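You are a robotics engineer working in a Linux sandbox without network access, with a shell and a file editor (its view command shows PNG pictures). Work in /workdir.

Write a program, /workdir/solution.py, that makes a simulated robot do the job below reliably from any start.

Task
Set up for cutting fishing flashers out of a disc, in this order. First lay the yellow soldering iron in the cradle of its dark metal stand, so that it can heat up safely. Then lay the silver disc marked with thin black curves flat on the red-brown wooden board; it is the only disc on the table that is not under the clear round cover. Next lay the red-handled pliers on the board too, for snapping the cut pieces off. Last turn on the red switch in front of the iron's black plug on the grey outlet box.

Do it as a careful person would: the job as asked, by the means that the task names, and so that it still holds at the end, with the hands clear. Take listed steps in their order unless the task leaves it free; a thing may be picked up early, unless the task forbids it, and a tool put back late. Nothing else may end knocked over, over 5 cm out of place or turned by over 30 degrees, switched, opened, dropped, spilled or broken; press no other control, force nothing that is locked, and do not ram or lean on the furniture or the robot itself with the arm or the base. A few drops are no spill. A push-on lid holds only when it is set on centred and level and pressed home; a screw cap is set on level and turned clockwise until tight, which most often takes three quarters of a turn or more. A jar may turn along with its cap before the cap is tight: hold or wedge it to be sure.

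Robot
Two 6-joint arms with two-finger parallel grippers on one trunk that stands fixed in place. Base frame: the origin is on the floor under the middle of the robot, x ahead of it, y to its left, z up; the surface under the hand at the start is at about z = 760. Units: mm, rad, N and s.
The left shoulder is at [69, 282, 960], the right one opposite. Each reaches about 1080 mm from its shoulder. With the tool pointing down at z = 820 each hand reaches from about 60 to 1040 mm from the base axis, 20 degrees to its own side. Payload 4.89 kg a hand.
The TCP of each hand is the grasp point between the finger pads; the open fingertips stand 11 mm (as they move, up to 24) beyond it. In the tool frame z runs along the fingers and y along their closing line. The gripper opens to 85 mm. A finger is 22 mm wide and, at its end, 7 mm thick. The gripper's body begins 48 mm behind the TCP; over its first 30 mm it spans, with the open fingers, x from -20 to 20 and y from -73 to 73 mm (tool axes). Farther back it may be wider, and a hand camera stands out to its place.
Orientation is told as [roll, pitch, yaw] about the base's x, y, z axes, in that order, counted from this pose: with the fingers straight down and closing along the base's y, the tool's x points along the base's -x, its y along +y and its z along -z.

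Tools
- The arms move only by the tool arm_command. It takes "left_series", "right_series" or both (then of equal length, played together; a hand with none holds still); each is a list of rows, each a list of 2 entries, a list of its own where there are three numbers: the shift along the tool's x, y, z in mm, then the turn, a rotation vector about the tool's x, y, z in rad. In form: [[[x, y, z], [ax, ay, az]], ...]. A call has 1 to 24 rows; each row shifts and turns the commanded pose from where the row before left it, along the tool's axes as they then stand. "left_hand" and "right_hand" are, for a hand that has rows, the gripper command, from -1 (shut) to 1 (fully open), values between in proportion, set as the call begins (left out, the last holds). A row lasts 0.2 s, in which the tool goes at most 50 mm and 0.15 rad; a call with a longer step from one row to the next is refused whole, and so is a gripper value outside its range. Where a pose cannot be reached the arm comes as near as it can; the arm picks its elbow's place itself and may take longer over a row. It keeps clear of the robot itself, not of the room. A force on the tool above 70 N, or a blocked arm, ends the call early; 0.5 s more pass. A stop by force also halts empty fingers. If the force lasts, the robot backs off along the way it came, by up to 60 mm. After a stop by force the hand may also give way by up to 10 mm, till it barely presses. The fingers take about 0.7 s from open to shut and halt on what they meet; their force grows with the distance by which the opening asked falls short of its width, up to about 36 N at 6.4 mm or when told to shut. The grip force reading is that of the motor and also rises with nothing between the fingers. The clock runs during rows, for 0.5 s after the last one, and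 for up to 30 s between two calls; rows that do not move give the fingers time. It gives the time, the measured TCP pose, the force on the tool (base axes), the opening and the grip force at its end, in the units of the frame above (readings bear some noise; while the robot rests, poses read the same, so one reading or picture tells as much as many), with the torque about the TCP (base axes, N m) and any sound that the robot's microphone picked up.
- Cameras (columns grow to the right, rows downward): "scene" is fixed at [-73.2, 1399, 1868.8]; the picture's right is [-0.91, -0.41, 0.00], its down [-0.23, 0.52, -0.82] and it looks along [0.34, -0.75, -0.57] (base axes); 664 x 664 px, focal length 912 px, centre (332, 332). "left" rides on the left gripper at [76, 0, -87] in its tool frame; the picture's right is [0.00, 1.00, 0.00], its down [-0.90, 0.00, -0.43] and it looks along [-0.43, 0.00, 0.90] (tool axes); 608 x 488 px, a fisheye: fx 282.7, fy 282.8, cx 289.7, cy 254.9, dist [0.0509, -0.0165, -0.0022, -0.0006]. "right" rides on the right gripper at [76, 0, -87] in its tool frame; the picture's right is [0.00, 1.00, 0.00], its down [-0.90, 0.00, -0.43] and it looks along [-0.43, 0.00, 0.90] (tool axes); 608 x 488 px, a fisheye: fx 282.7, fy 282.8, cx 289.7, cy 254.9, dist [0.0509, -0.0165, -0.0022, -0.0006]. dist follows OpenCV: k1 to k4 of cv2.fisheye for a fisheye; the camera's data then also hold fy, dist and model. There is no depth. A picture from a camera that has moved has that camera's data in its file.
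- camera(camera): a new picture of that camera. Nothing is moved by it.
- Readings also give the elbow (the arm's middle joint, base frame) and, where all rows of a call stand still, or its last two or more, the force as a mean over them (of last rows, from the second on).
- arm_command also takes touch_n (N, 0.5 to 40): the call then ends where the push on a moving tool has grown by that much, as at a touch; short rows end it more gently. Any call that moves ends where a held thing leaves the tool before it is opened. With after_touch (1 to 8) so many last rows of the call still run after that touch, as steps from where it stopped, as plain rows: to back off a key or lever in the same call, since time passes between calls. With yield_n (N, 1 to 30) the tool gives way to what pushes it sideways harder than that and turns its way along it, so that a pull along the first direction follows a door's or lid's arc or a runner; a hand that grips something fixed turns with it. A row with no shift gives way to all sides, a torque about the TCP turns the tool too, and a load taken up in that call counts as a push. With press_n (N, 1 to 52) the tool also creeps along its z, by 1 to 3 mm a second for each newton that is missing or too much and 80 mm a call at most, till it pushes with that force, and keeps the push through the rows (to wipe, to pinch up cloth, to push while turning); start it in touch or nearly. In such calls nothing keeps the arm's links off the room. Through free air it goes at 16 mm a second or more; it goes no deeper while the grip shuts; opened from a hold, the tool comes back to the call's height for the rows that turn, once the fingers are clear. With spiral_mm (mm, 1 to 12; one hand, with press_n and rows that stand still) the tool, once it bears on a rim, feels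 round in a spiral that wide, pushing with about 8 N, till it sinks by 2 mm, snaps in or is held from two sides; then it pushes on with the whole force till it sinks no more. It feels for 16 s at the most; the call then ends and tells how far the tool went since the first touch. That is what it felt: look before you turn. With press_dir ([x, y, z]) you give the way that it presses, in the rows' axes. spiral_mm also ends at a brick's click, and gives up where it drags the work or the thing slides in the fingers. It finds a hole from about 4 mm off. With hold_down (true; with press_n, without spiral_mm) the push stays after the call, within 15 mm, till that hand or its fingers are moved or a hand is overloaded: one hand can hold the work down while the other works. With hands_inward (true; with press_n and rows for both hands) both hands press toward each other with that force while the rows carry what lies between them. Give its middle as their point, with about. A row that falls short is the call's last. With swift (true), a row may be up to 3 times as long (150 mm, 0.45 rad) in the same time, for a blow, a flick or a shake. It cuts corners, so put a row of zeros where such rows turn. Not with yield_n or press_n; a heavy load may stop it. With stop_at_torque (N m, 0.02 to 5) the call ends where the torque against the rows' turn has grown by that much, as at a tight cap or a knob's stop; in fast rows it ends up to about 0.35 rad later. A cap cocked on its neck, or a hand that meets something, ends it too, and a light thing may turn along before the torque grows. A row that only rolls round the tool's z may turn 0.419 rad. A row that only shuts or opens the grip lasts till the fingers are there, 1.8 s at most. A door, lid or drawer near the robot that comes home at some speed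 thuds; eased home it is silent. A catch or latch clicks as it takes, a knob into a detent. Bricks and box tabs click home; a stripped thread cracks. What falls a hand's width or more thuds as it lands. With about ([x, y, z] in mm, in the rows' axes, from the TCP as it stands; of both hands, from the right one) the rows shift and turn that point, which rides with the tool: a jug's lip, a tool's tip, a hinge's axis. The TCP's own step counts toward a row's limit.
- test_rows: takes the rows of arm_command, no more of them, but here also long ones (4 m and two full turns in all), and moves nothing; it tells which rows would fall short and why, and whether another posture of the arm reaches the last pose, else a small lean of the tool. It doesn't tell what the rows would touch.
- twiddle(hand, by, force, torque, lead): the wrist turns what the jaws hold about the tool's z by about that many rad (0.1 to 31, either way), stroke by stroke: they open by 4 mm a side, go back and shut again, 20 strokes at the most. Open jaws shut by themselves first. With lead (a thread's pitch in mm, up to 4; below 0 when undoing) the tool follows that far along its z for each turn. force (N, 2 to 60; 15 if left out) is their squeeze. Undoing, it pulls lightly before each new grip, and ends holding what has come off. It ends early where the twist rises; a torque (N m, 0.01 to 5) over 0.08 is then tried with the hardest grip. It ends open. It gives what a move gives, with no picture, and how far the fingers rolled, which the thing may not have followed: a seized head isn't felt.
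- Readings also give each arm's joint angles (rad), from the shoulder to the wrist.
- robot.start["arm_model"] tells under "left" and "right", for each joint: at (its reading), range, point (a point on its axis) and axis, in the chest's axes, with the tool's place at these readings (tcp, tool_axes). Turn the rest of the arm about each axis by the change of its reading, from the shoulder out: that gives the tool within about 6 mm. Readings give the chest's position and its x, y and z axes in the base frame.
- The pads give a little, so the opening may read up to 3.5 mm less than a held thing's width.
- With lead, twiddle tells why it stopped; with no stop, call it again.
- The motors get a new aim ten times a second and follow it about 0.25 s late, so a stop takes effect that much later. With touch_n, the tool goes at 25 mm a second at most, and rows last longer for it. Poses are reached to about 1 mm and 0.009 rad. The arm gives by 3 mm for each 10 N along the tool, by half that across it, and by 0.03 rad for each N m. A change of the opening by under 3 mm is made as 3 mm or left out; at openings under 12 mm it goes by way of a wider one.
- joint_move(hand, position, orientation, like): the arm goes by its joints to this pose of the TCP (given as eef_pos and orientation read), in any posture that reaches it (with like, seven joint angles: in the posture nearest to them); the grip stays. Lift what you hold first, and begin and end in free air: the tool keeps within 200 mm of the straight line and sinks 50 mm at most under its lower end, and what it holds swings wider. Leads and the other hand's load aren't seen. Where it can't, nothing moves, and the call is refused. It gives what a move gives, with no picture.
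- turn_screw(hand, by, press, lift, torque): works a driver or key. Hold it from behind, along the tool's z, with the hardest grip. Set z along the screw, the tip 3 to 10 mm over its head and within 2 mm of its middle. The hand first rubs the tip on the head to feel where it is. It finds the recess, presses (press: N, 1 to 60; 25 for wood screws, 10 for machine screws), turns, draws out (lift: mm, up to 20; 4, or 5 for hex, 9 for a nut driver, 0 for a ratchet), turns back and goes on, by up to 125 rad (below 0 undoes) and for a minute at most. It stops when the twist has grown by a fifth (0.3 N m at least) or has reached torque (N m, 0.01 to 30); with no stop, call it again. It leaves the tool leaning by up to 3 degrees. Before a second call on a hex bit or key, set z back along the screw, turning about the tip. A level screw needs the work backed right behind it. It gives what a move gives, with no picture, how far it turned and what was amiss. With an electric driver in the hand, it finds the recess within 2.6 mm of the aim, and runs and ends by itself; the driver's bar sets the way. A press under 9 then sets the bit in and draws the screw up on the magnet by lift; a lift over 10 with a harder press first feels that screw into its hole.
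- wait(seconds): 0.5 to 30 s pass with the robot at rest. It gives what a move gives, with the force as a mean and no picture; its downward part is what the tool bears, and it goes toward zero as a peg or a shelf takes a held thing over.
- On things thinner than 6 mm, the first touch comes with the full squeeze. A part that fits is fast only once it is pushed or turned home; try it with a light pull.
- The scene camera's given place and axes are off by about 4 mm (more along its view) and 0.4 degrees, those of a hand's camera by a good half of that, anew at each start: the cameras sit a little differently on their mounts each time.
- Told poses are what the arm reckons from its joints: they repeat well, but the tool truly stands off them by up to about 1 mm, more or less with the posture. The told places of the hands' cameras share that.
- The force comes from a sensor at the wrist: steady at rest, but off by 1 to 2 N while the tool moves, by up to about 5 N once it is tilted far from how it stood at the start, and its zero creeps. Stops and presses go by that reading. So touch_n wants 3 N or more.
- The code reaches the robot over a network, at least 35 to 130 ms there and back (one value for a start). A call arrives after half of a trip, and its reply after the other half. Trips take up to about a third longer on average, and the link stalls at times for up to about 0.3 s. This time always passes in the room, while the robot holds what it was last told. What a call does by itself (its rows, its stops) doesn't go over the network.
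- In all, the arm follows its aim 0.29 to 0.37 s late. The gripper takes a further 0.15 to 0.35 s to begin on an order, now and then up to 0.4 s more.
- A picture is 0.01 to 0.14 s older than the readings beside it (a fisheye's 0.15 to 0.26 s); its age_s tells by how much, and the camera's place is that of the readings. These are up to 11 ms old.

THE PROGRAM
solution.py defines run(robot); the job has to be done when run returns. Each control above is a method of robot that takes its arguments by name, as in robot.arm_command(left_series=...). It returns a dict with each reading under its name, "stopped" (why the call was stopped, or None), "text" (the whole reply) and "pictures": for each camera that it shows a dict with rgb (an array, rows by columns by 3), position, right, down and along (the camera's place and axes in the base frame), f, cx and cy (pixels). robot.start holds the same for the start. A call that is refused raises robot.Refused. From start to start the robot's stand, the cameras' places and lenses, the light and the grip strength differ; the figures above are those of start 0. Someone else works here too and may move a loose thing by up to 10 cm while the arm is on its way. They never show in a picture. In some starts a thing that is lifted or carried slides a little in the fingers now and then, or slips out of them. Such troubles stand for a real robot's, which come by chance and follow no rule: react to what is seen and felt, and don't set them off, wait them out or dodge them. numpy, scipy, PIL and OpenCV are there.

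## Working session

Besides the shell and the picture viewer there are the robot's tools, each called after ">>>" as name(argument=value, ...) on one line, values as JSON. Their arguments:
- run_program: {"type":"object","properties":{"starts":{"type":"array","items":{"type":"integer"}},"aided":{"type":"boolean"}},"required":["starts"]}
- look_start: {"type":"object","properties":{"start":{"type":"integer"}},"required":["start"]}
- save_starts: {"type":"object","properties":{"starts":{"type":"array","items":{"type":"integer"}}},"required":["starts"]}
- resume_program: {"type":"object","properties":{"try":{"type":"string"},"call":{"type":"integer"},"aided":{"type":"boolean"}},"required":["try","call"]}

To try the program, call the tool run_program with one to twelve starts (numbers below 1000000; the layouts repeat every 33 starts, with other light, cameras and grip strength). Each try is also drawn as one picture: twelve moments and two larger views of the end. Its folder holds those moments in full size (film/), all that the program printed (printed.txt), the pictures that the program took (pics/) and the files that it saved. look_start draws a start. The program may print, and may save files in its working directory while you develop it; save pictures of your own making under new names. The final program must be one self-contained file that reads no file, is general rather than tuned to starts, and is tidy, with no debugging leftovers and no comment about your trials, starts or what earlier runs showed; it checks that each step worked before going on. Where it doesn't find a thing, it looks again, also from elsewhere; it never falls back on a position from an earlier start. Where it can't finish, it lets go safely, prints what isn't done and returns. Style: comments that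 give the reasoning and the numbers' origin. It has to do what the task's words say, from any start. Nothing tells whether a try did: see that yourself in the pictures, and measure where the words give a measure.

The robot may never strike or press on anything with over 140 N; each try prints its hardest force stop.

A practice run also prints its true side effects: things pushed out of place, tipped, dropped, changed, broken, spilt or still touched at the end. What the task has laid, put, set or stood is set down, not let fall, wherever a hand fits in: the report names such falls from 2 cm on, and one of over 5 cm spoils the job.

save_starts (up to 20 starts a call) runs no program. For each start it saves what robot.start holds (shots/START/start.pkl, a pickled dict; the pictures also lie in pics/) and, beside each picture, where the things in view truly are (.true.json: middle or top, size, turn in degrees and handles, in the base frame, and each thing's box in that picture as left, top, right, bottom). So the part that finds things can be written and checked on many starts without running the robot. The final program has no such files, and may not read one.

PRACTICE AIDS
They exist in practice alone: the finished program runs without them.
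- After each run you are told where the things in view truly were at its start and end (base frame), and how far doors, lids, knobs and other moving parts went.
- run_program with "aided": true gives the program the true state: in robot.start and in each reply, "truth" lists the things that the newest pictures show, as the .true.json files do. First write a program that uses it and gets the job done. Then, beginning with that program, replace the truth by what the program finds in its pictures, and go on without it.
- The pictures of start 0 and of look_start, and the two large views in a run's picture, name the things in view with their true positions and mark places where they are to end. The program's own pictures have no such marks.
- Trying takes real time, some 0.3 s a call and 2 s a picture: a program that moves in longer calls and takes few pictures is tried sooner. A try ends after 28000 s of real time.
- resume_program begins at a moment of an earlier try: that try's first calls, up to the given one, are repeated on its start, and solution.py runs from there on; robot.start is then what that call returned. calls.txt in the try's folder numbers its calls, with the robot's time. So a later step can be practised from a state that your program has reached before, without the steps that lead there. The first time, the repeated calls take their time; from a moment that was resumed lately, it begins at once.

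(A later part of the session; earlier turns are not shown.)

View /workdir/out/a.png

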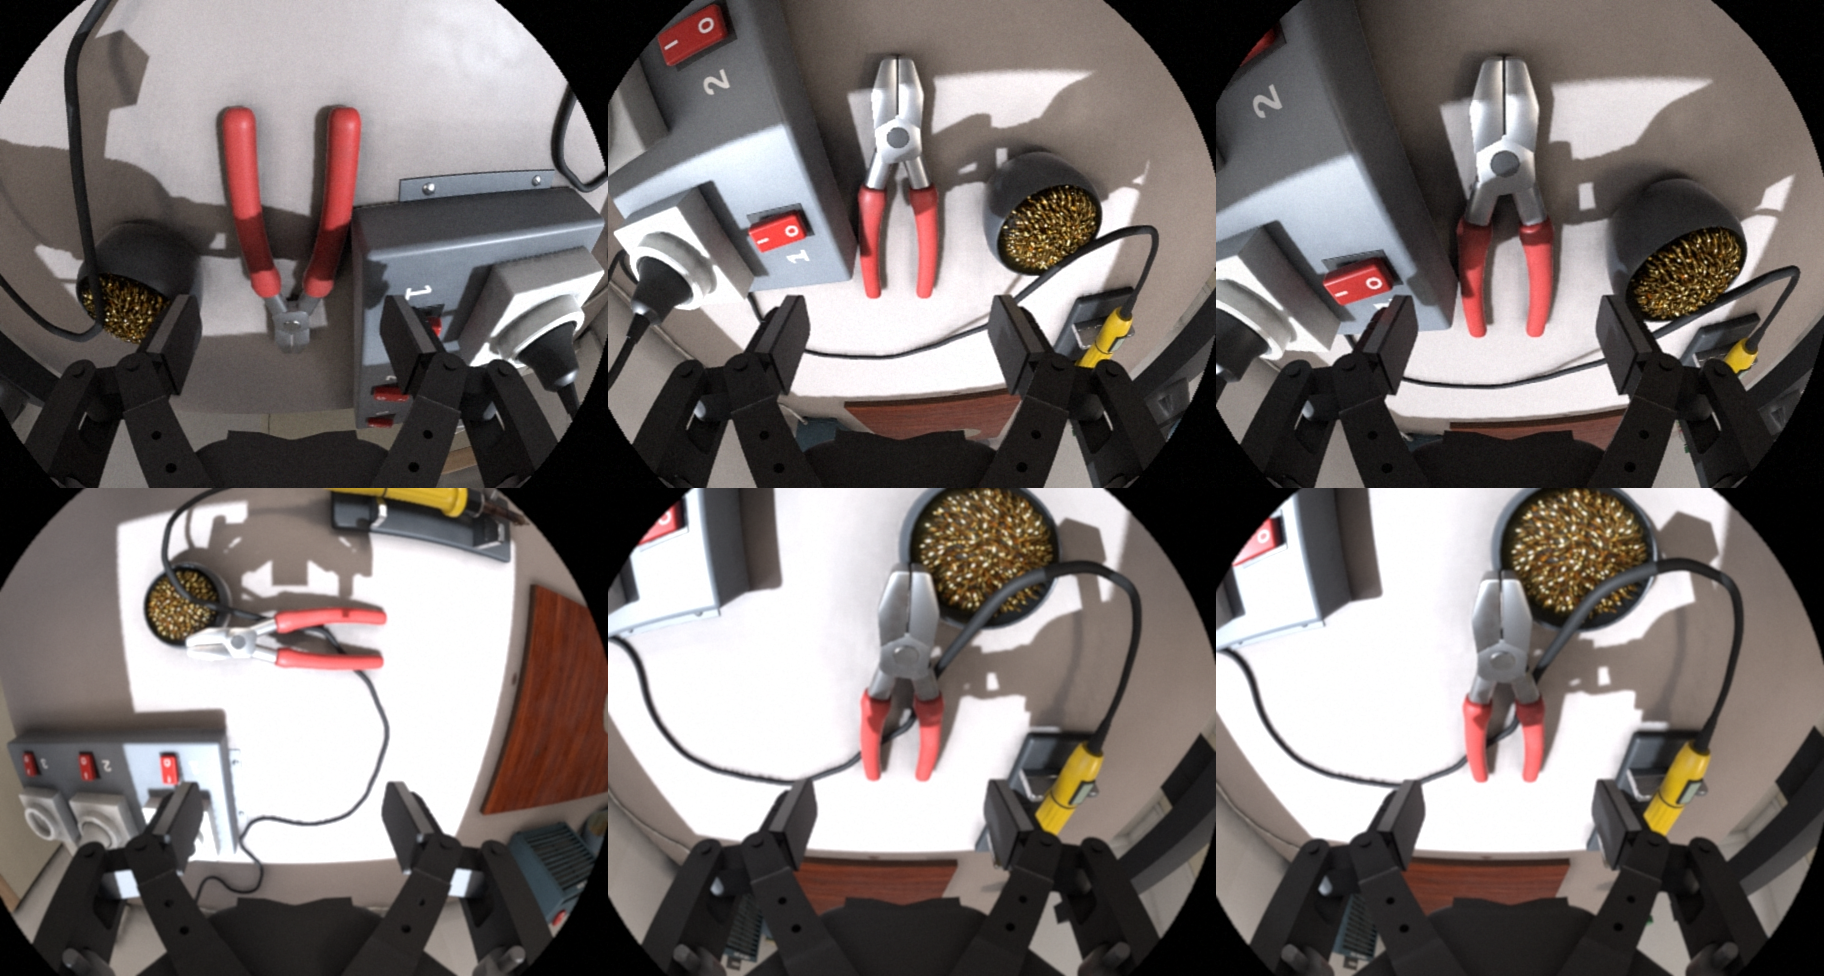

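```bash
cd /workdir && sed -n 1,330p dev/main.py
```

```text
"""Set up the bench: iron into its stand, disc and pliers onto the board, then the iron's switch on.

Things are found by matching their outlines in the hand cameras' pictures. Each step is looked
at or felt afterwards and is repeated from a fresh look if it did not work.

A *pose* is that of a TCP: [x, y, z, roll, pitch, yaw].
A *place* is that of a thing: [x, y, z, yaw, spread]. Its own x axis points to its front end;
the spread is how far each half of a hinged thing stands open.
Units are mm, rad and N.
"""
from collections import namedtuple
from contextlib import suppress
from functools import cached_property
from itertools import product

import cv2
import numpy as np
from scipy.optimize import minimize
from scipy.spatial.transform import Rotation

# From the robot's description.
TABLE = 760.0
TOOL_DOWN = np.diag([-1.0, 1.0, -1.0])  # the tool's axes at roll = pitch = yaw = 0
CAMERA_AT = np.array([76.0, 0.0, -87.0])  # tool frame
CAMERA_AXES = np.array([[0, 1, 0], [-0.90, 0, -0.43], [-0.43, 0, 0.90]])  # right, down, along
FULL_OPENING = 85.0
STILL = [[0, 0, 0], [0, 0, 0]]  # a row that does not move

UP = np.array([0.0, 0.0, 1.0])
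CLEAR = TABLE + 160  # a TCP this high passes over the tallest thing in the work area, the plug's cord
ATTEMPTS = 6
# Camera x, y (toward the arm's own side) and pitch: the far and the near part of the arm's half
# of the table; failing those, the table's middle and its outer end.
MAIN_VIEWS = ((620, 270, -0.2), (500, 270, 0.2))
OTHER_VIEWS = ((580, 0, 0), (580, 480, 0))


class Setback(Exception):
    """This attempt at a step cannot go on; a new one may work."""


# ---------------------------------------------------------------- geometry

def heading(yaw):
    return np.array([np.cos(yaw), np.sin(yaw), 0.0])


def wrap(angle):
    return (angle + np.pi) % (2 * np.pi) - np.pi


def tool_axes(angles):
    return Rotation.from_euler("xyz", angles).as_matrix() @ TOOL_DOWN


def pose_for(point, angles, tool_point=(0, 0, 0)):
    """The pose with these angles that brings a point of the tool frame to `point`."""
    return np.r_[point - tool_axes(angles) @ tool_point, angles]


def shifted(pose, shift):
    return np.r_[pose[:3] + shift, pose[3:]]


def turned(vectors, yaw):
    return vectors @ np.array([heading(yaw), heading(yaw + np.pi / 2), UP])


def seen_from(place, point):
    """How far a point lies ahead of a place and to its left."""
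    return turned(np.r_[point[:2] - place[:2], 0], -place[3])[:2]


# ---------------------------------------------------------------- pictures

def ramp(value, zero, one):
    return np.clip((value - zero) / (one - zero), 0, 1)


class Picture:
    """A hand camera's picture as maps of colour cues, which can be read at points in the room."""

    def __init__(self, shot, opening):
        self.shot, self.opening = shot, opening
        rgb = cv2.GaussianBlur(shot["rgb"].astype(np.float32), (0, 0), 0.8) + 4  # no zeros in ratios
        # Table, floor and walls are near grey, so their median gives the camera's colour cast.
        top, low = rgb.max(axis=2), rgb.min(axis=2)
        greyish = (low > 0.65 * top) & (low > 55) & (top < 220)
        grey = np.median(rgb[greyish], axis=0) if greyish.any() else np.ones(3, np.float32)
        balanced = rgb * (grey.mean() / grey)
        r, g, b = cv2.split(balanced)
        # Red plastic and the board are equally red (0.55 on this scale); they differ in their
        # share of orange, 0.05 against 0.25.
        reddish = ramp(1 - np.maximum(g, b) / r, 0.15, 0.40)
        orange = ramp((g - b) / np.maximum(r - b, 1), 0.10, 0.20)
        soft = cv2.GaussianBlur(balanced, (0, 0), 1.2)
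        # Each cue is scaled to step by about 1 across the outline that it is meant for.
        self.cues = {
            "red": reddish * (1 - orange),
            "wood": reddish * orange,
            # Not a ratio: in sunlight the iron is almost white, with blue just 40 levels lower.
            "yellow": ramp(rgb[..., :2].min(axis=2) - rgb[..., 2], 20, 45) * ramp(g / r, 0.65, 0.78),
            "green": ramp(1 - np.maximum(r, b) / g, 0.03, 0.13),
            "dark": (1 - reddish) * np.log(grey.mean() / g) / 0.4,  # dark grey, unlike the board
            "black": -np.log(g) / 1.2,
            # The disc mirrors the ceiling: as bright as the table, but 5 % less blue.
            "olive": np.log(soft[..., 1] / soft[..., 2]) / 0.04,
        }

    def sample(self, cue, points):
        """The cue at a 2-D array of points; NaN where the camera cannot see them."""
        shot = self.shot
        local = (points - shot["position"]) @ np.array([shot["right"], shot["down"], shot["along"]]).T
        radius = np.hypot(local[..., 0], local[..., 1]) + 1e-9
        angle = np.arctan2(radius, local[..., 2])
        scale = angle * np.polyval([*shot["dist"][::-1], 1], angle ** 2) / radius  # OpenCV's fisheye
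        u = shot["cx"] + shot["f"] * scale * local[..., 0]
        v = shot["cy"] + shot["fy"] * scale * local[..., 1]
        values = cv2.remap(self.cues[cue], u.astype(np.float32), v.astype(np.float32),
                           cv2.INTER_LINEAR, borderValue=np.nan)
        # Where the line of sight passes the fingers' near side (tool x = 11, plus a margin), it
        # is free beyond their tips (z = 24) or through the gap between them, short of the palm.
        sight = local @ CAMERA_AXES
        share = (CAMERA_AT[0] - 14) / np.maximum(-sight[..., 0], 1e-9)
        y, z = np.abs(share * sight[..., 1]), share * sight[..., 2] + CAMERA_AT[2]
        behind_hand = (share < 1) & (z < 28) & ((1.3 * y > self.opening / 2) | (z < -38))
        return np.where(behind_hand | (angle > 1.05), np.nan, values)  # the image circle ends at 1.1


# ---------------------------------------------------------------- what the things look like

# An outline: points on it, and normals that point to the side with less of the cue. On a hinged
# thing it turns about x = hinge, by swing times the spread.
Edge = namedtuple("Edge", "cue points normals hinge swing", defaults=(0, 0))
# heights: where its outline may lie; turn: after which it looks the same again (0 if round);
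# enough: the least score that counts as seen; spreads: the ones to try.
Thing = namedtuple("Thing", "name edges heights turn enough spreads", defaults=((0,),))


def polygon(cue, corners, z=0.0, spacing=8.0):
    """The outline through anticlockwise corners."""
    corners = np.array(corners, float)
    points, normals = [], []
    for a, b in zip(corners, np.roll(corners, -1, axis=0)):
        length = np.linalg.norm(b - a)
        count = max(1, round(length / spacing))
        points += [[*(a + (b - a) * (k + 0.5) / count), z] for k in range(count)]
        normals += [[(b - a)[1] / length, (a - b)[0] / length, 0]] * count
    return Edge(cue, np.array(points), np.array(normals))


def profile(cue, half, **options):
    """A symmetric outline, from pairs of x and half width."""
    return polygon(cue, [(x, -y) for x, y in half] + half[::-1], **options)


def circle(cue, radius, x=0.0, z=0.0, count=24, outward=1):
    normals = np.array([heading(2 * np.pi * k / count) for k in range(count)])
    return Edge(cue, radius * normals + [x, 0, z], outward * normals)


def part(edge, chosen):
    keep = chosen(edge.points[:, 0], edge.points[:, 1])
    return Edge(edge.cue, edge.points[keep], edge.normals[keep])


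def iron_handle():
    """The yellow part's outline at the height of its axis; in front it arches over the 26 mm nut."""
    half = [(-91, 6), (-78, 11), (-55, 13.5), (16, 13.5), (18.5, 18.5), (28, 18.5)]
    edge = profile("yellow", half, spacing=5)
    x, y, z = edge.points.T
    z += (x > 27.9) * np.sqrt(np.maximum(13 ** 2 - y ** 2, 0))
    return edge


def pliers_handle(side):
    corners = [(-86, 26), (-45, 26.5), (-20, 24.7), (14, 19.5), (14, 5), (-10, 10.5), (-45, 14), (-86, 15.5)]
    return polygon("red", [(x, side * y) for x, y in corners][::-side])._replace(hinge=47, swing=-side)


def lid_from_the_side():
    """The jar's lid as an upright rectangle across the line of sight."""
    edge = profile("green", [(-14, 25), (0, 25)], spacing=4)
    return Edge(edge.cue, edge.points[:, ::-1], edge.normals[:, ::-1])


def stand_plates():
    """The bright, 5 mm thick top edges of the stand's low rear V and high front V."""
    half = [(-60, 12, 31), (-60, 22, 39), (-60, 30, 42), (47, 13, 48), (47, 22, 54), (47, 30, 54)]
    tops = [(x, side * y, z) for side in (-1, 1) for x, y, z in half]
    normals = np.array([[1.0, 0, 0], [-1.0, 0, 0]]).repeat(len(tops), axis=0)
    return Edge("dark", np.tile(tops, (2, 1)) - 2.5 * normals, normals)


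# All sizes are measured on the things themselves, from each thing's middle.
BOARD_HALF = np.array([200.0, 150.0])
BOARD_TOP = TABLE + 12
DISC_RADIUS = 60.0
CRADLE_HEIGHT = 41.0  # of the iron's axis above the table when it lies in the stand

IRON = Thing("soldering iron", [iron_handle()], [TABLE + 22], 2 * np.pi, 0.5)
IRON_COLLAR = Thing("iron's collar", [part(iron_handle(), lambda x, y: x > 16)], [], 2 * np.pi, 0.4)
# Both halves of the base must fit, which the corner of a shadow or of a box does not achieve.
STAND_BASE = profile("dark", [(-95, 37.5), (95, 37.5)], z=6, spacing=12)
STAND = Thing("iron stand", [part(STAND_BASE, lambda x, y: y > 0), part(STAND_BASE, lambda x, y: y < 0)],
              [TABLE], np.pi, 0.65)
STAND_PLATES = STAND._replace(edges=[stand_plates()])
BOARD = Thing("wooden board", [profile("wood", [(-200, 150), (200, 150)], spacing=25)], [BOARD_TOP], np.pi, 0.5)
# The loose disc lies on a jar, whose green lid shows through its clear hub; that tells it from
# the discs under the cover. Its height follows from its apparent size.
DISC = Thing("marked disc", [circle("olive", DISC_RADIUS, count=48), circle("green", 20.5)],
             TABLE + np.arange(20, 150, 20), 0, 0.55)
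JAR_LID = Thing("jar under the disc", [lid_from_the_side()], [], 0, 0.5)
DISC_ON_BOARD = Thing("marked disc on the board", [circle("wood", DISC_RADIUS, count=48, outward=-1)],
                      [BOARD_TOP + 1], 0, 0.55)
PLIERS = Thing("pliers", [pliers_handle(1), pliers_handle(-1)], [TABLE + 8], 2 * np.pi, 0.45,
               spreads=(0, 0.09, 0.18, 0.27))
# Only the wanted rocker has a black plug behind it.
SWITCH = Thing("switch in front of the black plug",
               [profile("red", [(-14, 8), (14, 8)], spacing=5), circle("black", 20, x=75, z=28)],
               [TABLE + 46], 2 * np.pi, 0.52)


# ---------------------------------------------------------------- matching outlines

def laid_out(edge, place, offset=0):
    """An edge's points, `offset` out along their normals, as vectors from the thing's middle."""
    hinge = np.array([edge.hinge, 0, 0])
    own = hinge + turned(edge.points + offset * edge.normals - hinge, edge.swing * place[4])
    return turned(own, place[3])


def agreement(steps):
    """The mean step of a cue across an outline. Up to 40 % may be hidden without loss."""
    seen = np.isfinite(steps).sum(axis=0)
    return np.nansum(np.clip(steps, -1, 1), axis=0) / np.maximum(seen, 0.6 * len(steps))


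def match(picture, thing, place, gap):
    """A score for each edge, from samples up to `gap` to either side of it; 1 is perfect."""
    offsets = gap / 3 * np.array([-1, -2, -3, 1, 2, 3])[:, None, None]
    scores = []
    for edge in thing.edges:
        values = picture.sample(edge.cue, place[:3] + laid_out(edge, place, offsets))
        scores.append(agreement((values[:3] - values[3:]).ravel()))
    return np.array(scores)


def grain(thing):
    """A thing's radius and the search grid's cell, which grows with it to keep the search quick."""
    radius = max(np.hypot(*edge.points[:, :2].T).max() for edge in thing.edges)
    return radius, max(2.5, radius / 35)


def refine(picture, thing, place, free=None):
    """Moves a place to the best match near it. Gives that place and its worst edge's score."""
    place = np.array(place, float)
    free = free or [0, 1, 3 if thing.turn else 2] + [4] * any(thing.spreads)
    unit = np.array([1, 1, 2, 0.015, 0.01])[free]  # changes that shift an outline by about 1 mm
    cell = grain(thing)[1]

    def cost(change, gap):
        trial = place.copy()
        trial[free] += change * unit
        return -match(picture, thing, trial, gap).mean()

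    for gap in (3 * cell, 1.5 * cell):
        simplex = np.vstack([np.zeros(len(free)), np.eye(len(free)) * gap / 2])
        place[free] += unit * minimize(cost, simplex[0], args=(gap,), method="Nelder-Mead",
                                       options={"initial_simplex": simplex, "xatol": 0.1}).x
    return place, match(picture, thing, place, 3 * cell).min()


def search(picture, thing, centre, span=(130, 130)):
    """The best place within `span` of `centre`, at any yaw, and its score.

    The usual span covers a thing that someone has moved by 100 mm.
    """
    radius, cell = grain(thing)
    rows, columns = (int(2 * half / cell) for half in span)
    border = int(radius * (1 + max(thing.spreads)) / cell) + 4
    xs, ys = (middle + (np.arange(-border, count + border) - count / 2) * cell
              for middle, count in zip(centre, (rows, columns)))
    grid = np.stack(np.broadcast_arrays(xs[:, None], ys, 0.0), axis=-1)

    def edge_scores(edge, values, place):
        sides = []
        for offset in (-2, 2):
            cells = np.rint(laid_out(edge, place, offset * cell) / cell).astype(int) + border
            sides.append(np.array([values[i:i + rows, j:j + columns] for i, j, _ in cells]))
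        return agreement(sides[0] - sides[1])

    found = []
    for height in thing.heights:
        maps = [picture.sample(edge.cue, grid + (height + edge.points[:, 2].mean()) * UP) for edge in thing.edges]
        # Half a step of yaw or spread moves no point by more than 2 cells.
        for yaw, spread in product(np.arange(0, thing.turn or 0.1, np.pi / 30), thing.spreads):
            place = np.array([0, 0, height, yaw, spread], float)
            scores = np.min([edge_scores(edge, values, place) for edge, values in zip(thing.edges, maps)], axis=0)
            i, j = np.unravel_index(scores.argmax(), scores.shape)
            place[:2] = grid[i + border, j + border, :2]
            found.append((place, scores[i, j]))
    best = sorted(found, key=lambda fit: -fit[1])[:4]
    return max((refine(picture, thing, place) for place, _ in best), key=lambda fit: fit[1])


def follow(picture, thing, place):
    """Where a thing that was at `place` is now, or None. It may have been moved by 100 mm."""
    now, score = refine(picture, thing, place)
    if score < thing.enough + 0.15:  # a displaced outline can still fit in part
        elsewhere, other = search(picture, thing._replace(heights=[place[2]]), place)
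        if other > score + 0.05:
            now, score = elsewhere, other
            if thing.turn == np.pi:  # keep the same end in front
                now[3] = place[3] + wrap(2 * (now[3] - place[3])) / 2
    return now if score >= thing.enough else None


# ---------------------------------------------------------------- an arm

class Arm:
    def __init__(self, robot, side):
        self.robot, self.side = robot, side
        self.sign = 1 if side == "left" else -1
        self.shoulder = np.add(robot.start["chest position"], robot.start["arm_model"][side]["point"][0])
        self.clicks = 0
        self.read(robot.start)
        self.taken_at = None  # the pose at which the thing in the hand was gripped
        self.held_width = 0.0
```

```bash
cd /workdir && sed -n 330,860p dev/main.py
```

```text
    def read(self, reply):
        self.pose = self.unwound(np.r_[reply[self.side + "_eef_pos"], reply[self.side + "_orientation"]])
        self.force = np.array(reply[self.side + "_contact_force"])
        self.opening = reply[self.side + "_grip_width"]
        self.clicks += "click" in str(reply.get("heard"))

    def command(self, rows, opening=None, touch=None):
        """Plays up to 24 rows and gives the reason for a stop, if there was one."""
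        options = {self.side + "_series": rows}
        if opening is not None:
            options[self.side + "_hand"] = 2 * opening / FULL_OPENING - 1
        if touch:
            options["touch_n"] = touch
        try:
            reply = self.robot.arm_command(**options)
        except self.robot.Refused as refusal:
            raise Setback(f"a move was refused ({refusal})") from refusal
        self.read(reply)
        return reply["stopped"] or ""

    @staticmethod
    def rows(start, goal, count):
        """Rows that blend position and angles evenly."""
        poses = np.linspace(start, goal, count + 1)
        axes = [tool_axes(pose[3:]) for pose in poses]
        return [[(axes[k].T @ (poses[k + 1] - poses[k])[:3]).tolist(),
                 Rotation.from_matrix(axes[k].T @ axes[k + 1]).as_rotvec().tolist()] for k in range(count)]

    def outward(self, point):
        """The yaw of the line from the shoulder to a point."""
        return np.arctan2(point[1] - self.shoulder[1], point[0] - self.shoulder[0])

    def twist(self, pose):
        """About the last joint's angle at a pose; the arm's sideways offset adds some 0.2 rad."""
        return wrap(pose[5] - self.outward(pose) - 0.2 * self.sign)

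    def unwound(self, pose):
        """The same pose with its yaw in the last joint's range, so that no move passes its end."""
        return np.r_[pose[:5], self.outward(pose) + 0.2 * self.sign + self.twist(pose)]

    def reaches(self, *poses):
        """Whether the arm can go through these poses, with some reach and twist to spare."""
        if abs(self.twist(poses[-1])) > 2.8:  # the joint ends at 3.05
            return False
        beyond = shifted(poses[-1], 10 * heading(self.outward(poses[-1])))
        path = [self.pose, *map(self.unwound, (*poses, beyond))]
        rows = [row for a, b in zip(path, path[1:]) for row in self.rows(a, b, 4)]
        return "every row is in reach" in self.robot.test_rows(**{self.side + "_series": rows})["text"]

    def move(self, goal, step=45.0, opening=None, touch=None):
        """Goes to a pose, `step` mm a row. With `touch` it stops at that push and tells if it did."""
        goal = self.unwound(goal)
        turn = np.abs(goal[3:] - self.pose[3:]).sum()
        # Turns slow down with the step; 45 mm and 0.14 rad are just under a row's limits.
        count = max(1, int(np.ceil(max(np.linalg.norm((goal - self.pose)[:3]), turn * 45 / 0.14) / step)))
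        rows = self.rows(self.pose, goal, count)
        load = np.linalg.norm(self.force)
        if not touch:
            rows.append(STILL)  # the arm and the next picture lag: let them settle
        stopped = ""
        while rows and not stopped:
            stopped, rows = self.command(rows[:24], opening, touch), rows[24:]
        # A pose out of reach raises no stop. The arm also gives 0.3 mm per N, which is no miss.
        missed = np.linalg.norm((self.pose - goal)[:3]) > 8 + 0.3 * max(load, np.linalg.norm(self.force))
        if self.taken_at is not None and ("left the tool" in stopped or self.opening < 0.5 * self.held_width):
            raise Setback("it slipped out of the fingers")
        if touch and "as much as was asked" in stopped:
            return True
        if stopped or missed:
            raise Setback(f"the {self.side} arm did not get there ({stopped or 'out of reach'})")
        return False

    def rise(self, height, **options):
        """Straight up to that height, unless the hand is there already."""
        if self.pose[2] < height - 1:
            self.move(shifted(self.pose, (height - self.pose[2]) * UP), **options)

    def travel(self, goal, opening):
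        """Takes the empty hand to a pose: up, across above the things, and down."""
        self.rise(CLEAR)
        self.move(shifted(goal, max(0, CLEAR - goal[2]) * UP), opening=opening)
        if goal[2] < CLEAR:
            self.move(goal)

    def grip(self, opening):
        self.command([STILL], opening)

    def take(self, least, most):
        """Shuts the fingers and tells whether they stopped at a width that fits the thing."""
        self.grip(0)
        if least < self.opening < most:
            self.taken_at, self.held_width = self.pose.copy(), self.opening
        return self.taken_at is not None

    def release(self, opening):
        self.taken_at = None
        self.grip(opening)

    def set_down(self, pose, push):
        """Lowers what is held toward a pose until something bears it, and lets go."""
        # Up to 8 mm beyond the pose: more than the pictures' error and the arm's give.
        if not self.move(shifted(pose, 15 * UP), step=5, touch=push):
            if not self.move(shifted(pose, -8 * UP), step=2, touch=push):
                raise Setback("nothing was felt under it")
        self.release(self.held_width + 20)

    def recover(self):
        """After a setback: puts what is still held back where it came from, and gets clear."""
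        home, self.taken_at = self.taken_at, None
        # A thing that slipped may still hang by a thinner part, so the fingers are asked.
        if home is not None and self.take(0.5, FULL_OPENING):
            with suppress(Setback):
                self.rise(home[2] + 70, step=20)
                self.move(np.r_[home[:2], self.pose[2], home[3:]], step=25)
            with suppress(Setback):
                self.move(shifted(self.pose, (home[2] - 3 - self.pose[2]) * UP), step=3, touch=4)
            self.release(self.held_width + 25)
        fingers = tool_axes(self.pose[3:])[:, 2]
        with suppress(Setback):
            if fingers[2] > -0.7 and self.pose[2] < CLEAR:  # a level hand may have a finger under the disc
                self.move(shifted(self.pose, -60 * fingers), step=15)
            self.rise(CLEAR, step=25)

    def park(self):
        """In front of its own shoulder, high up and out of the other arm's way."""
        pose = np.array([420, 480 * self.sign, TABLE + 290, 0, 0, 0.0])
        if np.linalg.norm((pose - self.pose)[:3]) > 20:
            self.travel(pose, FULL_OPENING)

    def look(self):
        return Picture(self.robot.camera(camera=self.side)["pictures"][self.side], self.opening)

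    def look_at(self, point, distance=250):
        """A picture from above a point, or slantwise from nearer the shoulder.

        Far points are always seen slantwise, which keeps the wrist from under the wall shelf.
        """
        for lean in (0, 0.25, 0.5) if point[0] < 700 else (0.25, 0.5):
            yaw = self.outward(point) if lean else 0
            eye = point[:3] + distance * (UP - np.tan(lean + 0.08) * heading(yaw))
            pose = pose_for(eye, (0, -lean, yaw), CAMERA_AT)
            if self.reaches(pose):
                self.travel(pose, FULL_OPENING)
                return self.look()
        raise Setback(f"the {self.side} arm cannot get a view of {np.round(point[:2])}")

    def survey(self, views):
        """Wide pictures from 440 mm above the table."""
        pictures = []
        for x, y, pitch in views:
            self.travel(pose_for([x, y * self.sign, TABLE + 440], (0, pitch, 0), CAMERA_AT), FULL_OPENING)
            pictures.append(self.look())
        return pictures

    @cached_property
    def overview(self):
        return self.survey(MAIN_VIEWS)


# ---------------------------------------------------------------- the job

class Bench:
    def __init__(self, robot):
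        self.left, self.right = Arm(robot, "left"), Arm(robot, "right")
        self.last_seen = {}  # where each thing was last seen in this run
        self.laid = set()  # the things that have been set down where they belong
        self.switched = False

    def use(self, arm):
        """Gives this arm the room over the table."""
        (self.right if arm is self.left else self.left).park()
        return arm

    def guesses(self, arm, thing):
        """Rough places for a thing: where it last was, then from ever more pictures."""
        if thing.name in self.last_seen:
            yield self.last_seen[thing.name]
        # The work lies between the table's front edge and the board's back edge; behind that are
        # the fan and other tall things.
        back = 1000 if thing is BOARD else self.last_seen[BOARD.name][0] + BOARD_HALF[1]
        for views in (None, OTHER_VIEWS, MAIN_VIEWS):
            fits = []
            for picture in arm.survey(views) if views else arm.overview:
                y = picture.shot["position"][1]
                fits.append(search(picture, thing, ((250 + back) / 2, y), ((back - 250) / 2, 420)))
            for place, score in sorted(fits, key=lambda fit: -fit[1]):
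                if score > 0.7 * thing.enough:  # from afar things are blurred and partly hidden
                    yield place

    def locate(self, arm, thing):
        """Finds a thing and gives its place and the picture from close by that confirmed it."""
        for guess in self.guesses(arm, thing):
            for _ in range(2):  # once more if the thing turns out to lie at the side of the view
                picture = arm.look_at(guess, 420 if thing is BOARD else 250)
                place, score = search(picture, thing, guess)
                if score < thing.enough:
                    break
                if np.linalg.norm((place - guess)[:2]) < 40:
                    self.last_seen[thing.name] = place
                    return place, picture
                guess = place
        raise Setback(f"the {thing.name} could not be found")

    def on_board(self, point, margin=0.0):
        return np.all(np.abs(seen_from(self.last_seen[BOARD.name], point)) < BOARD_HALF - margin)

    def resting(self, picture, thing, place):
        """The place again, at the height of what the thing lies on."""
        height = thing.heights[0]
        if thing is IRON and np.all(np.abs(seen_from(self.last_seen[STAND.name], place)) < (95, 30)):
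            height = TABLE + CRADLE_HEIGHT
        elif self.on_board(place):
            height += BOARD_TOP - TABLE
        return refine(picture, thing, np.r_[place[:2], height, place[3:]])[0]

    def pick(self, arm, thing, grips, opening, widths):
        """Grips a lying thing from above and gives its place.

        `grips` lists the poses that suit a place, the best first. Since the thing may be moved at
        any time, it is looked at from just above and again between the open fingers, and the way
        down ends at the first touch.
        """
        self.laid.discard(thing.name)
        place, blocked = None, 0
        for _ in range(8):
            if place is None:
                place, picture = self.locate(arm, thing)
                place = self.resting(picture, thing, place)
            options = [pose for pose in grips(place) if arm.reaches(shifted(pose, 70 * UP), pose)]
            if not options:
                raise Setback(f"the {thing.name} lies out of reach")
            goal = options[blocked % len(options)]
            if np.linalg.norm((goal - arm.pose)[:2]) < 25 and abs(wrap(goal[5] - arm.pose[5])) < 0.3:
                arm.move(shifted(goal, 70 * UP), opening=opening)
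            else:
                arm.travel(shifted(goal, 70 * UP), opening)
            place, stayed = self.still_there(arm, thing, place, (8, 4))
            if not stayed:
                continue
            goal = min(grips(place), key=lambda pose: abs(wrap(pose[5] - goal[5])))
            touched = arm.move(goal, step=5, touch=4)
            if touched:  # closing fingers reach 6 mm farther down
                arm.move(shifted(arm.pose, 6 * UP))
            place, stayed = self.still_there(arm, thing, place, (12, 6))
            if stayed and arm.pose[2] < goal[2] + 14 and arm.take(*widths):
                return place
            blocked += stayed and touched  # something lies in a finger's way: try the next grip
            arm.grip(opening)
            arm.rise(goal[2] + 70, step=20)
        raise Setback(f"the {thing.name} could not be gripped")

    def still_there(self, arm, thing, place, tolerance):
        """A new look: the thing's place or None, and whether it is within tolerance of the old one."""
        picture = arm.look()
        now = follow(picture, thing, place)
        if now is None:
            return None, False
        now = self.last_seen[thing.name] = self.resting(picture, thing, now)
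        return now, np.all(np.abs(seen_from(place, now)) < tolerance) and np.all(np.abs(wrap(now - place)[3:]) < 0.12)

    # ---- the iron

    def find_stand(self):
        """The stand's place, with the high narrow V that takes the hot shaft in front."""
        place, picture = self.locate(self.left, STAND)
        ends = [place, place + [0, 0, 0, np.pi, 0]]
        return max(ends, key=lambda end: match(picture, STAND_PLATES, end, 4)[0])

    def lay_iron(self):
        arm = self.use(self.left)
        self.locate(arm, BOARD)
        stand = self.find_stand()

        def grips(place):
            # On the yellow handle, 8 mm behind the middle, so that the fingers later pass between
            # the two Vs. The camera is on the tip's side, clear of the cord.
            return [pose_for(place[:3], (0, 0, place[3] + np.pi), (8, 0, 6))]

        def in_cradle(ahead):
            # 19 mm behind the stand's middle the front V bears the shaft, about 10 mm clear of the nut.
            middle = stand[:3] - 19 * heading(stand[3]) + CRADLE_HEIGHT * UP
            return pose_for(middle, (0, 0, stand[3] + np.pi), (ahead, 0, 6))

        self.pick(arm, IRON, grips, opening=55, widths=(21, 32))
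        carry = TABLE + 105  # the iron passes 30 mm over the Vs
        arm.rise(carry, step=20)
        goal = in_cradle(8)
        arm.move(np.r_[goal[:2], carry, goal[3:]], step=25)

        # On the way the stand may have been moved, and the iron may have slid in the fingers.
        picture = arm.look()
        now, score = refine(picture, STAND, stand, free=[0, 1])
        if score < 0.35 or np.linalg.norm(now - stand) > 15:  # iron and fingers hide much of it
            raise Setback("the stand has been moved")
        hand = np.r_[arm.pose[:3] - 3 * UP, arm.pose[5] + np.pi, 0]  # as high as the collar, which lay raised
        fits = [refine(picture, IRON_COLLAR, shifted(hand, ahead * heading(hand[3])), free=[0, 1])
                for ahead in range(-6, 23, 7)]
        iron, score = max(fits, key=lambda fit: fit[1])
        if score < IRON_COLLAR.enough:
            raise Setback("the iron has slid far in the fingers")

        goal = in_cradle(seen_from(hand, iron)[0])
        arm.move(shifted(goal, 35 * UP), step=15)
        arm.set_down(goal, push=5)
        self.laid.add(IRON.name)
        arm.rise(CLEAR, step=25)

    def iron_in_stand(self):
        if IRON.name not in self.laid:
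            return False
        picture = self.use(self.left).look_at(self.last_seen[STAND.name])
        stand = follow(picture, STAND, self.last_seen[STAND.name])
        if stand is None:
            return False
        iron, score = search(picture, IRON._replace(heights=[TABLE + CRADLE_HEIGHT]), stand)
        if score < IRON.enough:
            return False
        self.last_seen[IRON.name] = iron
        # Seated in both Vs it is centred and parallel. Less than 7 mm behind the stand's middle its
        # nut would ride on the front V; 40 mm behind, only the tip would.
        ahead, aside = seen_from(stand, iron)
        return -40 < ahead < -7 and abs(aside) < 8 and abs(np.sin(iron[3] - stand[3])) < 0.1

    # ---- the disc

    def pinch_disc(self):
        """Takes the disc by its faces where it overhangs the jar, with a level hand."""
        arm = self.left
        disc, _ = self.locate(arm, DISC)
        # The fingers point across the robot's front and 30 degrees back: straight across, the
        # wrist's axes would line up. The TCP ends 2 mm outside the rim, so the pads cover 22 mm of
        # the disc and stop 11 mm short of the lid.
        yaw = -np.pi / 6
        level = (-np.pi / 2, 0, yaw)

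        def before(gap, above):
            return pose_for(disc[:3] + above * UP, level, (0, 0, DISC_RADIUS + gap))

        waiting = before(60, 100)
        upright = np.r_[waiting[:2], waiting[2] + 50, 0, 0, yaw]
        if not arm.reaches(upright, waiting, before(60, 0)):
            raise Setback("the disc lies out of reach")
        arm.travel(upright, 36)
        arm.move(waiting)
        # 3 mm high on purpose: lifting the rim a little is harmless, pressing on the jar is not.
        for gap in (60, 2):
            if arm.move(before(gap, 3), step=20 if gap > 2 else 5, touch=None if gap > 2 else 5):
                raise Setback("the hand met something on its way to the disc")
            # From here the disc is a mere line, but the lid under it shows from the side.
            picture = arm.look()
            toward = disc[:2] - picture.shot["position"][:2]
            lid, score = refine(picture, JAR_LID, np.r_[disc[:2], disc[2] - 1, np.arctan2(*toward[::-1]), 0])
            # Its distance follows only from its apparent size, and so is less sure than its bearing.
            if score < JAR_LID.enough or np.any(np.abs(seen_from(lid, disc)) > (20, 10)):
                raise Setback("the disc has been moved")
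            if gap > 2:
                disc[2] = (disc[2] + lid[2] + 1) / 2  # the two views err independently
        if not arm.take(0.5, 4):  # it is 1.2 mm thick; empty fingers read 0
            arm.grip(36)
            raise Setback("the fingers missed the disc")
        # Off the jar and away from it before the disc is tilted.
        arm.move(before(2, 25), step=8)
        arm.move(before(95, 30), step=20)

    def board_spot(self, side, inset):
        """The point `inset` in from both edges at the board's near left (1) or right (-1) corner."""
        board = self.last_seen[BOARD.name]
        local = np.sign(seen_from(board, board[:2] + [-1, side])) * (BOARD_HALF - inset)
        return board[:3] + turned(np.r_[local, 0], board[3])

    def confirm_board(self, arm):
        """From just above it a third of the board's outline shows, which scores 0.5 in its place."""
        if match(arm.look(), BOARD, self.last_seen[BOARD.name], 20)[0] < 0.3:
            raise Setback("the board has been moved")

    def lay_disc(self):
        arm = self.use(self.left)
        self.locate(arm, BOARD)
        self.pinch_disc()
        yaw = -np.pi / 12
        forward = heading(yaw - np.pi / 2)

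        def sloped(point, degrees, tool_point):
            return pose_for(point, (np.radians(degrees - 90), 0, yaw), tool_point)

        # Like a spatula: the far rim goes down first. At 36 degrees the gripper's body clears the
        # board even with the lower fingertip just above it.
        far_rim, finger_corner = (0, 0, 2 * DISC_RADIUS + 2), (0, 21, 23)
        spot = self.board_spot(1, 120)
        arm.move(sloped(spot + DISC_RADIUS * forward + 30 * UP, 36, far_rim), step=22)
        self.confirm_board(arm)
        arm.move(sloped(spot + DISC_RADIUS * forward + 12 * UP, 36, far_rim), step=12)
        arm.move(sloped(spot + DISC_RADIUS * forward + 2 * UP, 36, far_rim), step=2, touch=4)
        # The near rim now rests on the lower finger, which lowers it and slides out from under it.
        arm.release(26)
        self.laid.add(DISC.name)
        self.last_seen[DISC_ON_BOARD.name] = np.r_[spot, 0, 0]
        arm.move(sloped(spot - 42 * forward + 3 * UP, 36, finger_corner), step=6)
        arm.move(sloped(spot - 52 * forward + 3 * UP, 50, finger_corner), step=15)
        arm.move(shifted(arm.pose, -30 * forward), step=6)
        arm.rise(CLEAR)

    def disc_on_board(self):
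        if DISC.name not in self.laid:
            return False
        expected = self.last_seen[DISC_ON_BOARD.name]
        disc = follow(self.use(self.left).look_at(expected), DISC_ON_BOARD, expected)
        if disc is None:
            return False
        self.last_seen[DISC_ON_BOARD.name] = disc
        return self.on_board(disc, DISC_RADIUS) and abs(disc[2] - BOARD_TOP) < 15

    # ---- the pliers

    def lay_pliers(self):
        self.locate(self.use(self.left), BOARD)
        on_left = PLIERS.name in self.last_seen and self.last_seen[PLIERS.name][1] > 0
        arm = self.use(self.left if on_left else self.right)
        lean = 0.3  # pointed outward over the board, this adds the 70 mm of reach that are needed there

        def grips(place):
            # Across both handles, 10 mm behind the middle, where they balance. Wide open, they fit
            # between the fingers only 30 mm nearer the hinge; that grip shuts them, proves too
            # narrow and is taken anew. At 16 mm above their axis the TCP leaves 2.5 mm between the
            # leaning fingertips and the table.
            point = place[:3] + (30 * np.clip((place[4] - 0.05) / 0.18, 0, 1) - 10) * heading(place[3])
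            return [pose_for(point, (0, -lean, place[3] + side), (0, 0, 16 / np.cos(lean))) for side in (np.pi, 0)]

        place = self.pick(arm, PLIERS, grips, opening=80, widths=(47, 60))
        in_hand = tool_axes(arm.pose[3:]).T @ (place[:3] - arm.pose[:3])
        carry = TABLE + 115  # the pliers pass 30 mm over the stand, the pot and the cord

        def over_board():
            # Along the corner's diagonal and 105 mm in from both edges, the pliers (173 by 53) stay
            # 25 mm inside the board.
            spot = self.board_spot(-1, 105)
            diagonal = self.board_spot(-1, 106) - spot
            return pose_for(spot + 8 * UP, (0, -lean, np.arctan2(diagonal[1], diagonal[0])), in_hand)

        arm.rise(carry, step=20)
        goal = over_board()
        arm.move(np.r_[goal[:2], carry, goal[3:]], step=30)
        self.confirm_board(arm)
        arm.move(shifted(goal, 35 * UP), step=15)
        self.last_seen[PLIERS.name] = np.r_[goal[:2], BOARD_TOP + 8, goal[5], 0]
        arm.set_down(goal, push=5)
        self.laid.add(PLIERS.name)
        arm.rise(CLEAR, step=25)

    def pliers_on_board(self):
        if PLIERS.name not in self.laid:
            return False
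        expected = self.last_seen[PLIERS.name]
        picture = self.use(self.left).look_at(expected)
        pliers, score = search(picture, PLIERS._replace(heights=[BOARD_TOP + 8]), expected)
        if score < PLIERS.enough:
            return False
        self.last_seen[PLIERS.name] = pliers
        outline = np.vstack([87 * heading(pliers[3]), *(laid_out(edge, pliers) for edge in PLIERS.edges)])
        return all(self.on_board(point) for point in pliers[:3] + outline)

    # ---- the switch

    def switch_on(self):
        arm = self.use(self.right)
        rocker, _ = self.locate(arm, SWITCH)
        # The raised end, marked I, is the one toward the plug. Leaning keeps the hand off the plug
        # and makes one edge of the shut fingertips (11 mm aside, 24 mm out) the lowest part.
        spot = rocker[:3] + 9.5 * heading(rocker[3])
        on_rocker = pose_for(spot, (0, -0.35, rocker[3]), (11, 0, 24))
        arm.travel(shifted(on_rocker, 20 * UP), 0)
        clicks = arm.clicks
        arm.move(shifted(on_rocker, -8 * UP), step=1.5, touch=3)
        first, rest = arm.pose[2], arm.force[2]
        while arm.clicks == clicks and arm.force[2] - rest < 48 and arm.pose[2] > first - 8:
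            arm.move(shifted(arm.pose, -2 * UP))  # 7 N more each time; a switch takes 40 N at most
        arm.move(shifted(arm.pose, 25 * UP), step=10)
        arm.move(shifted(on_rocker, -10 * UP), step=1.5, touch=3)
        second = arm.pose[2]
        self.switched = arm.clicks > clicks or first - second > 2.5
        arm.rise(CLEAR, step=25)


# holds: tells whether the step's result is there; until it has been done, without looking.
Step = namedtuple("Step", "name do holds")


def ensure(bench, step):
    """Does a step until it holds, a few times at most, and tells whether it does."""
    for attempts_left in range(ATTEMPTS, -1, -1):
        try:
            if step.holds():
                return True
            if attempts_left:
                step.do()
        except Setback as setback:
            print(f"Setback while trying to {step.name}: {setback}.")
            bench.left.recover()
            bench.right.recover()
    return False


def run(robot):
    bench = Bench(robot)
    laying = [Step("lay the iron in its stand", bench.lay_iron, bench.iron_in_stand),
              Step("lay the disc on the board", bench.lay_disc, bench.disc_on_board),
              Step("lay the pliers on the board", bench.lay_pliers, bench.pliers_on_board)]
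    switching = Step("turn on the iron's switch", bench.switch_on, lambda: bench.switched)
    done = {step.name: False for step in (*laying, switching)}
    # The power goes on only after the earlier steps have been looked over once more.
    for step in (*laying, *laying[:2], switching):
        done[step.name] = ensure(bench, step)
        if not done[step.name]:
            break
    for arm in (bench.left, bench.right):
        with suppress(Setback):
            arm.park()
    missing = [name for name in done if not done[name]]
    print(f"Not done: {'; '.join(missing)}." if missing else "All done.")
```

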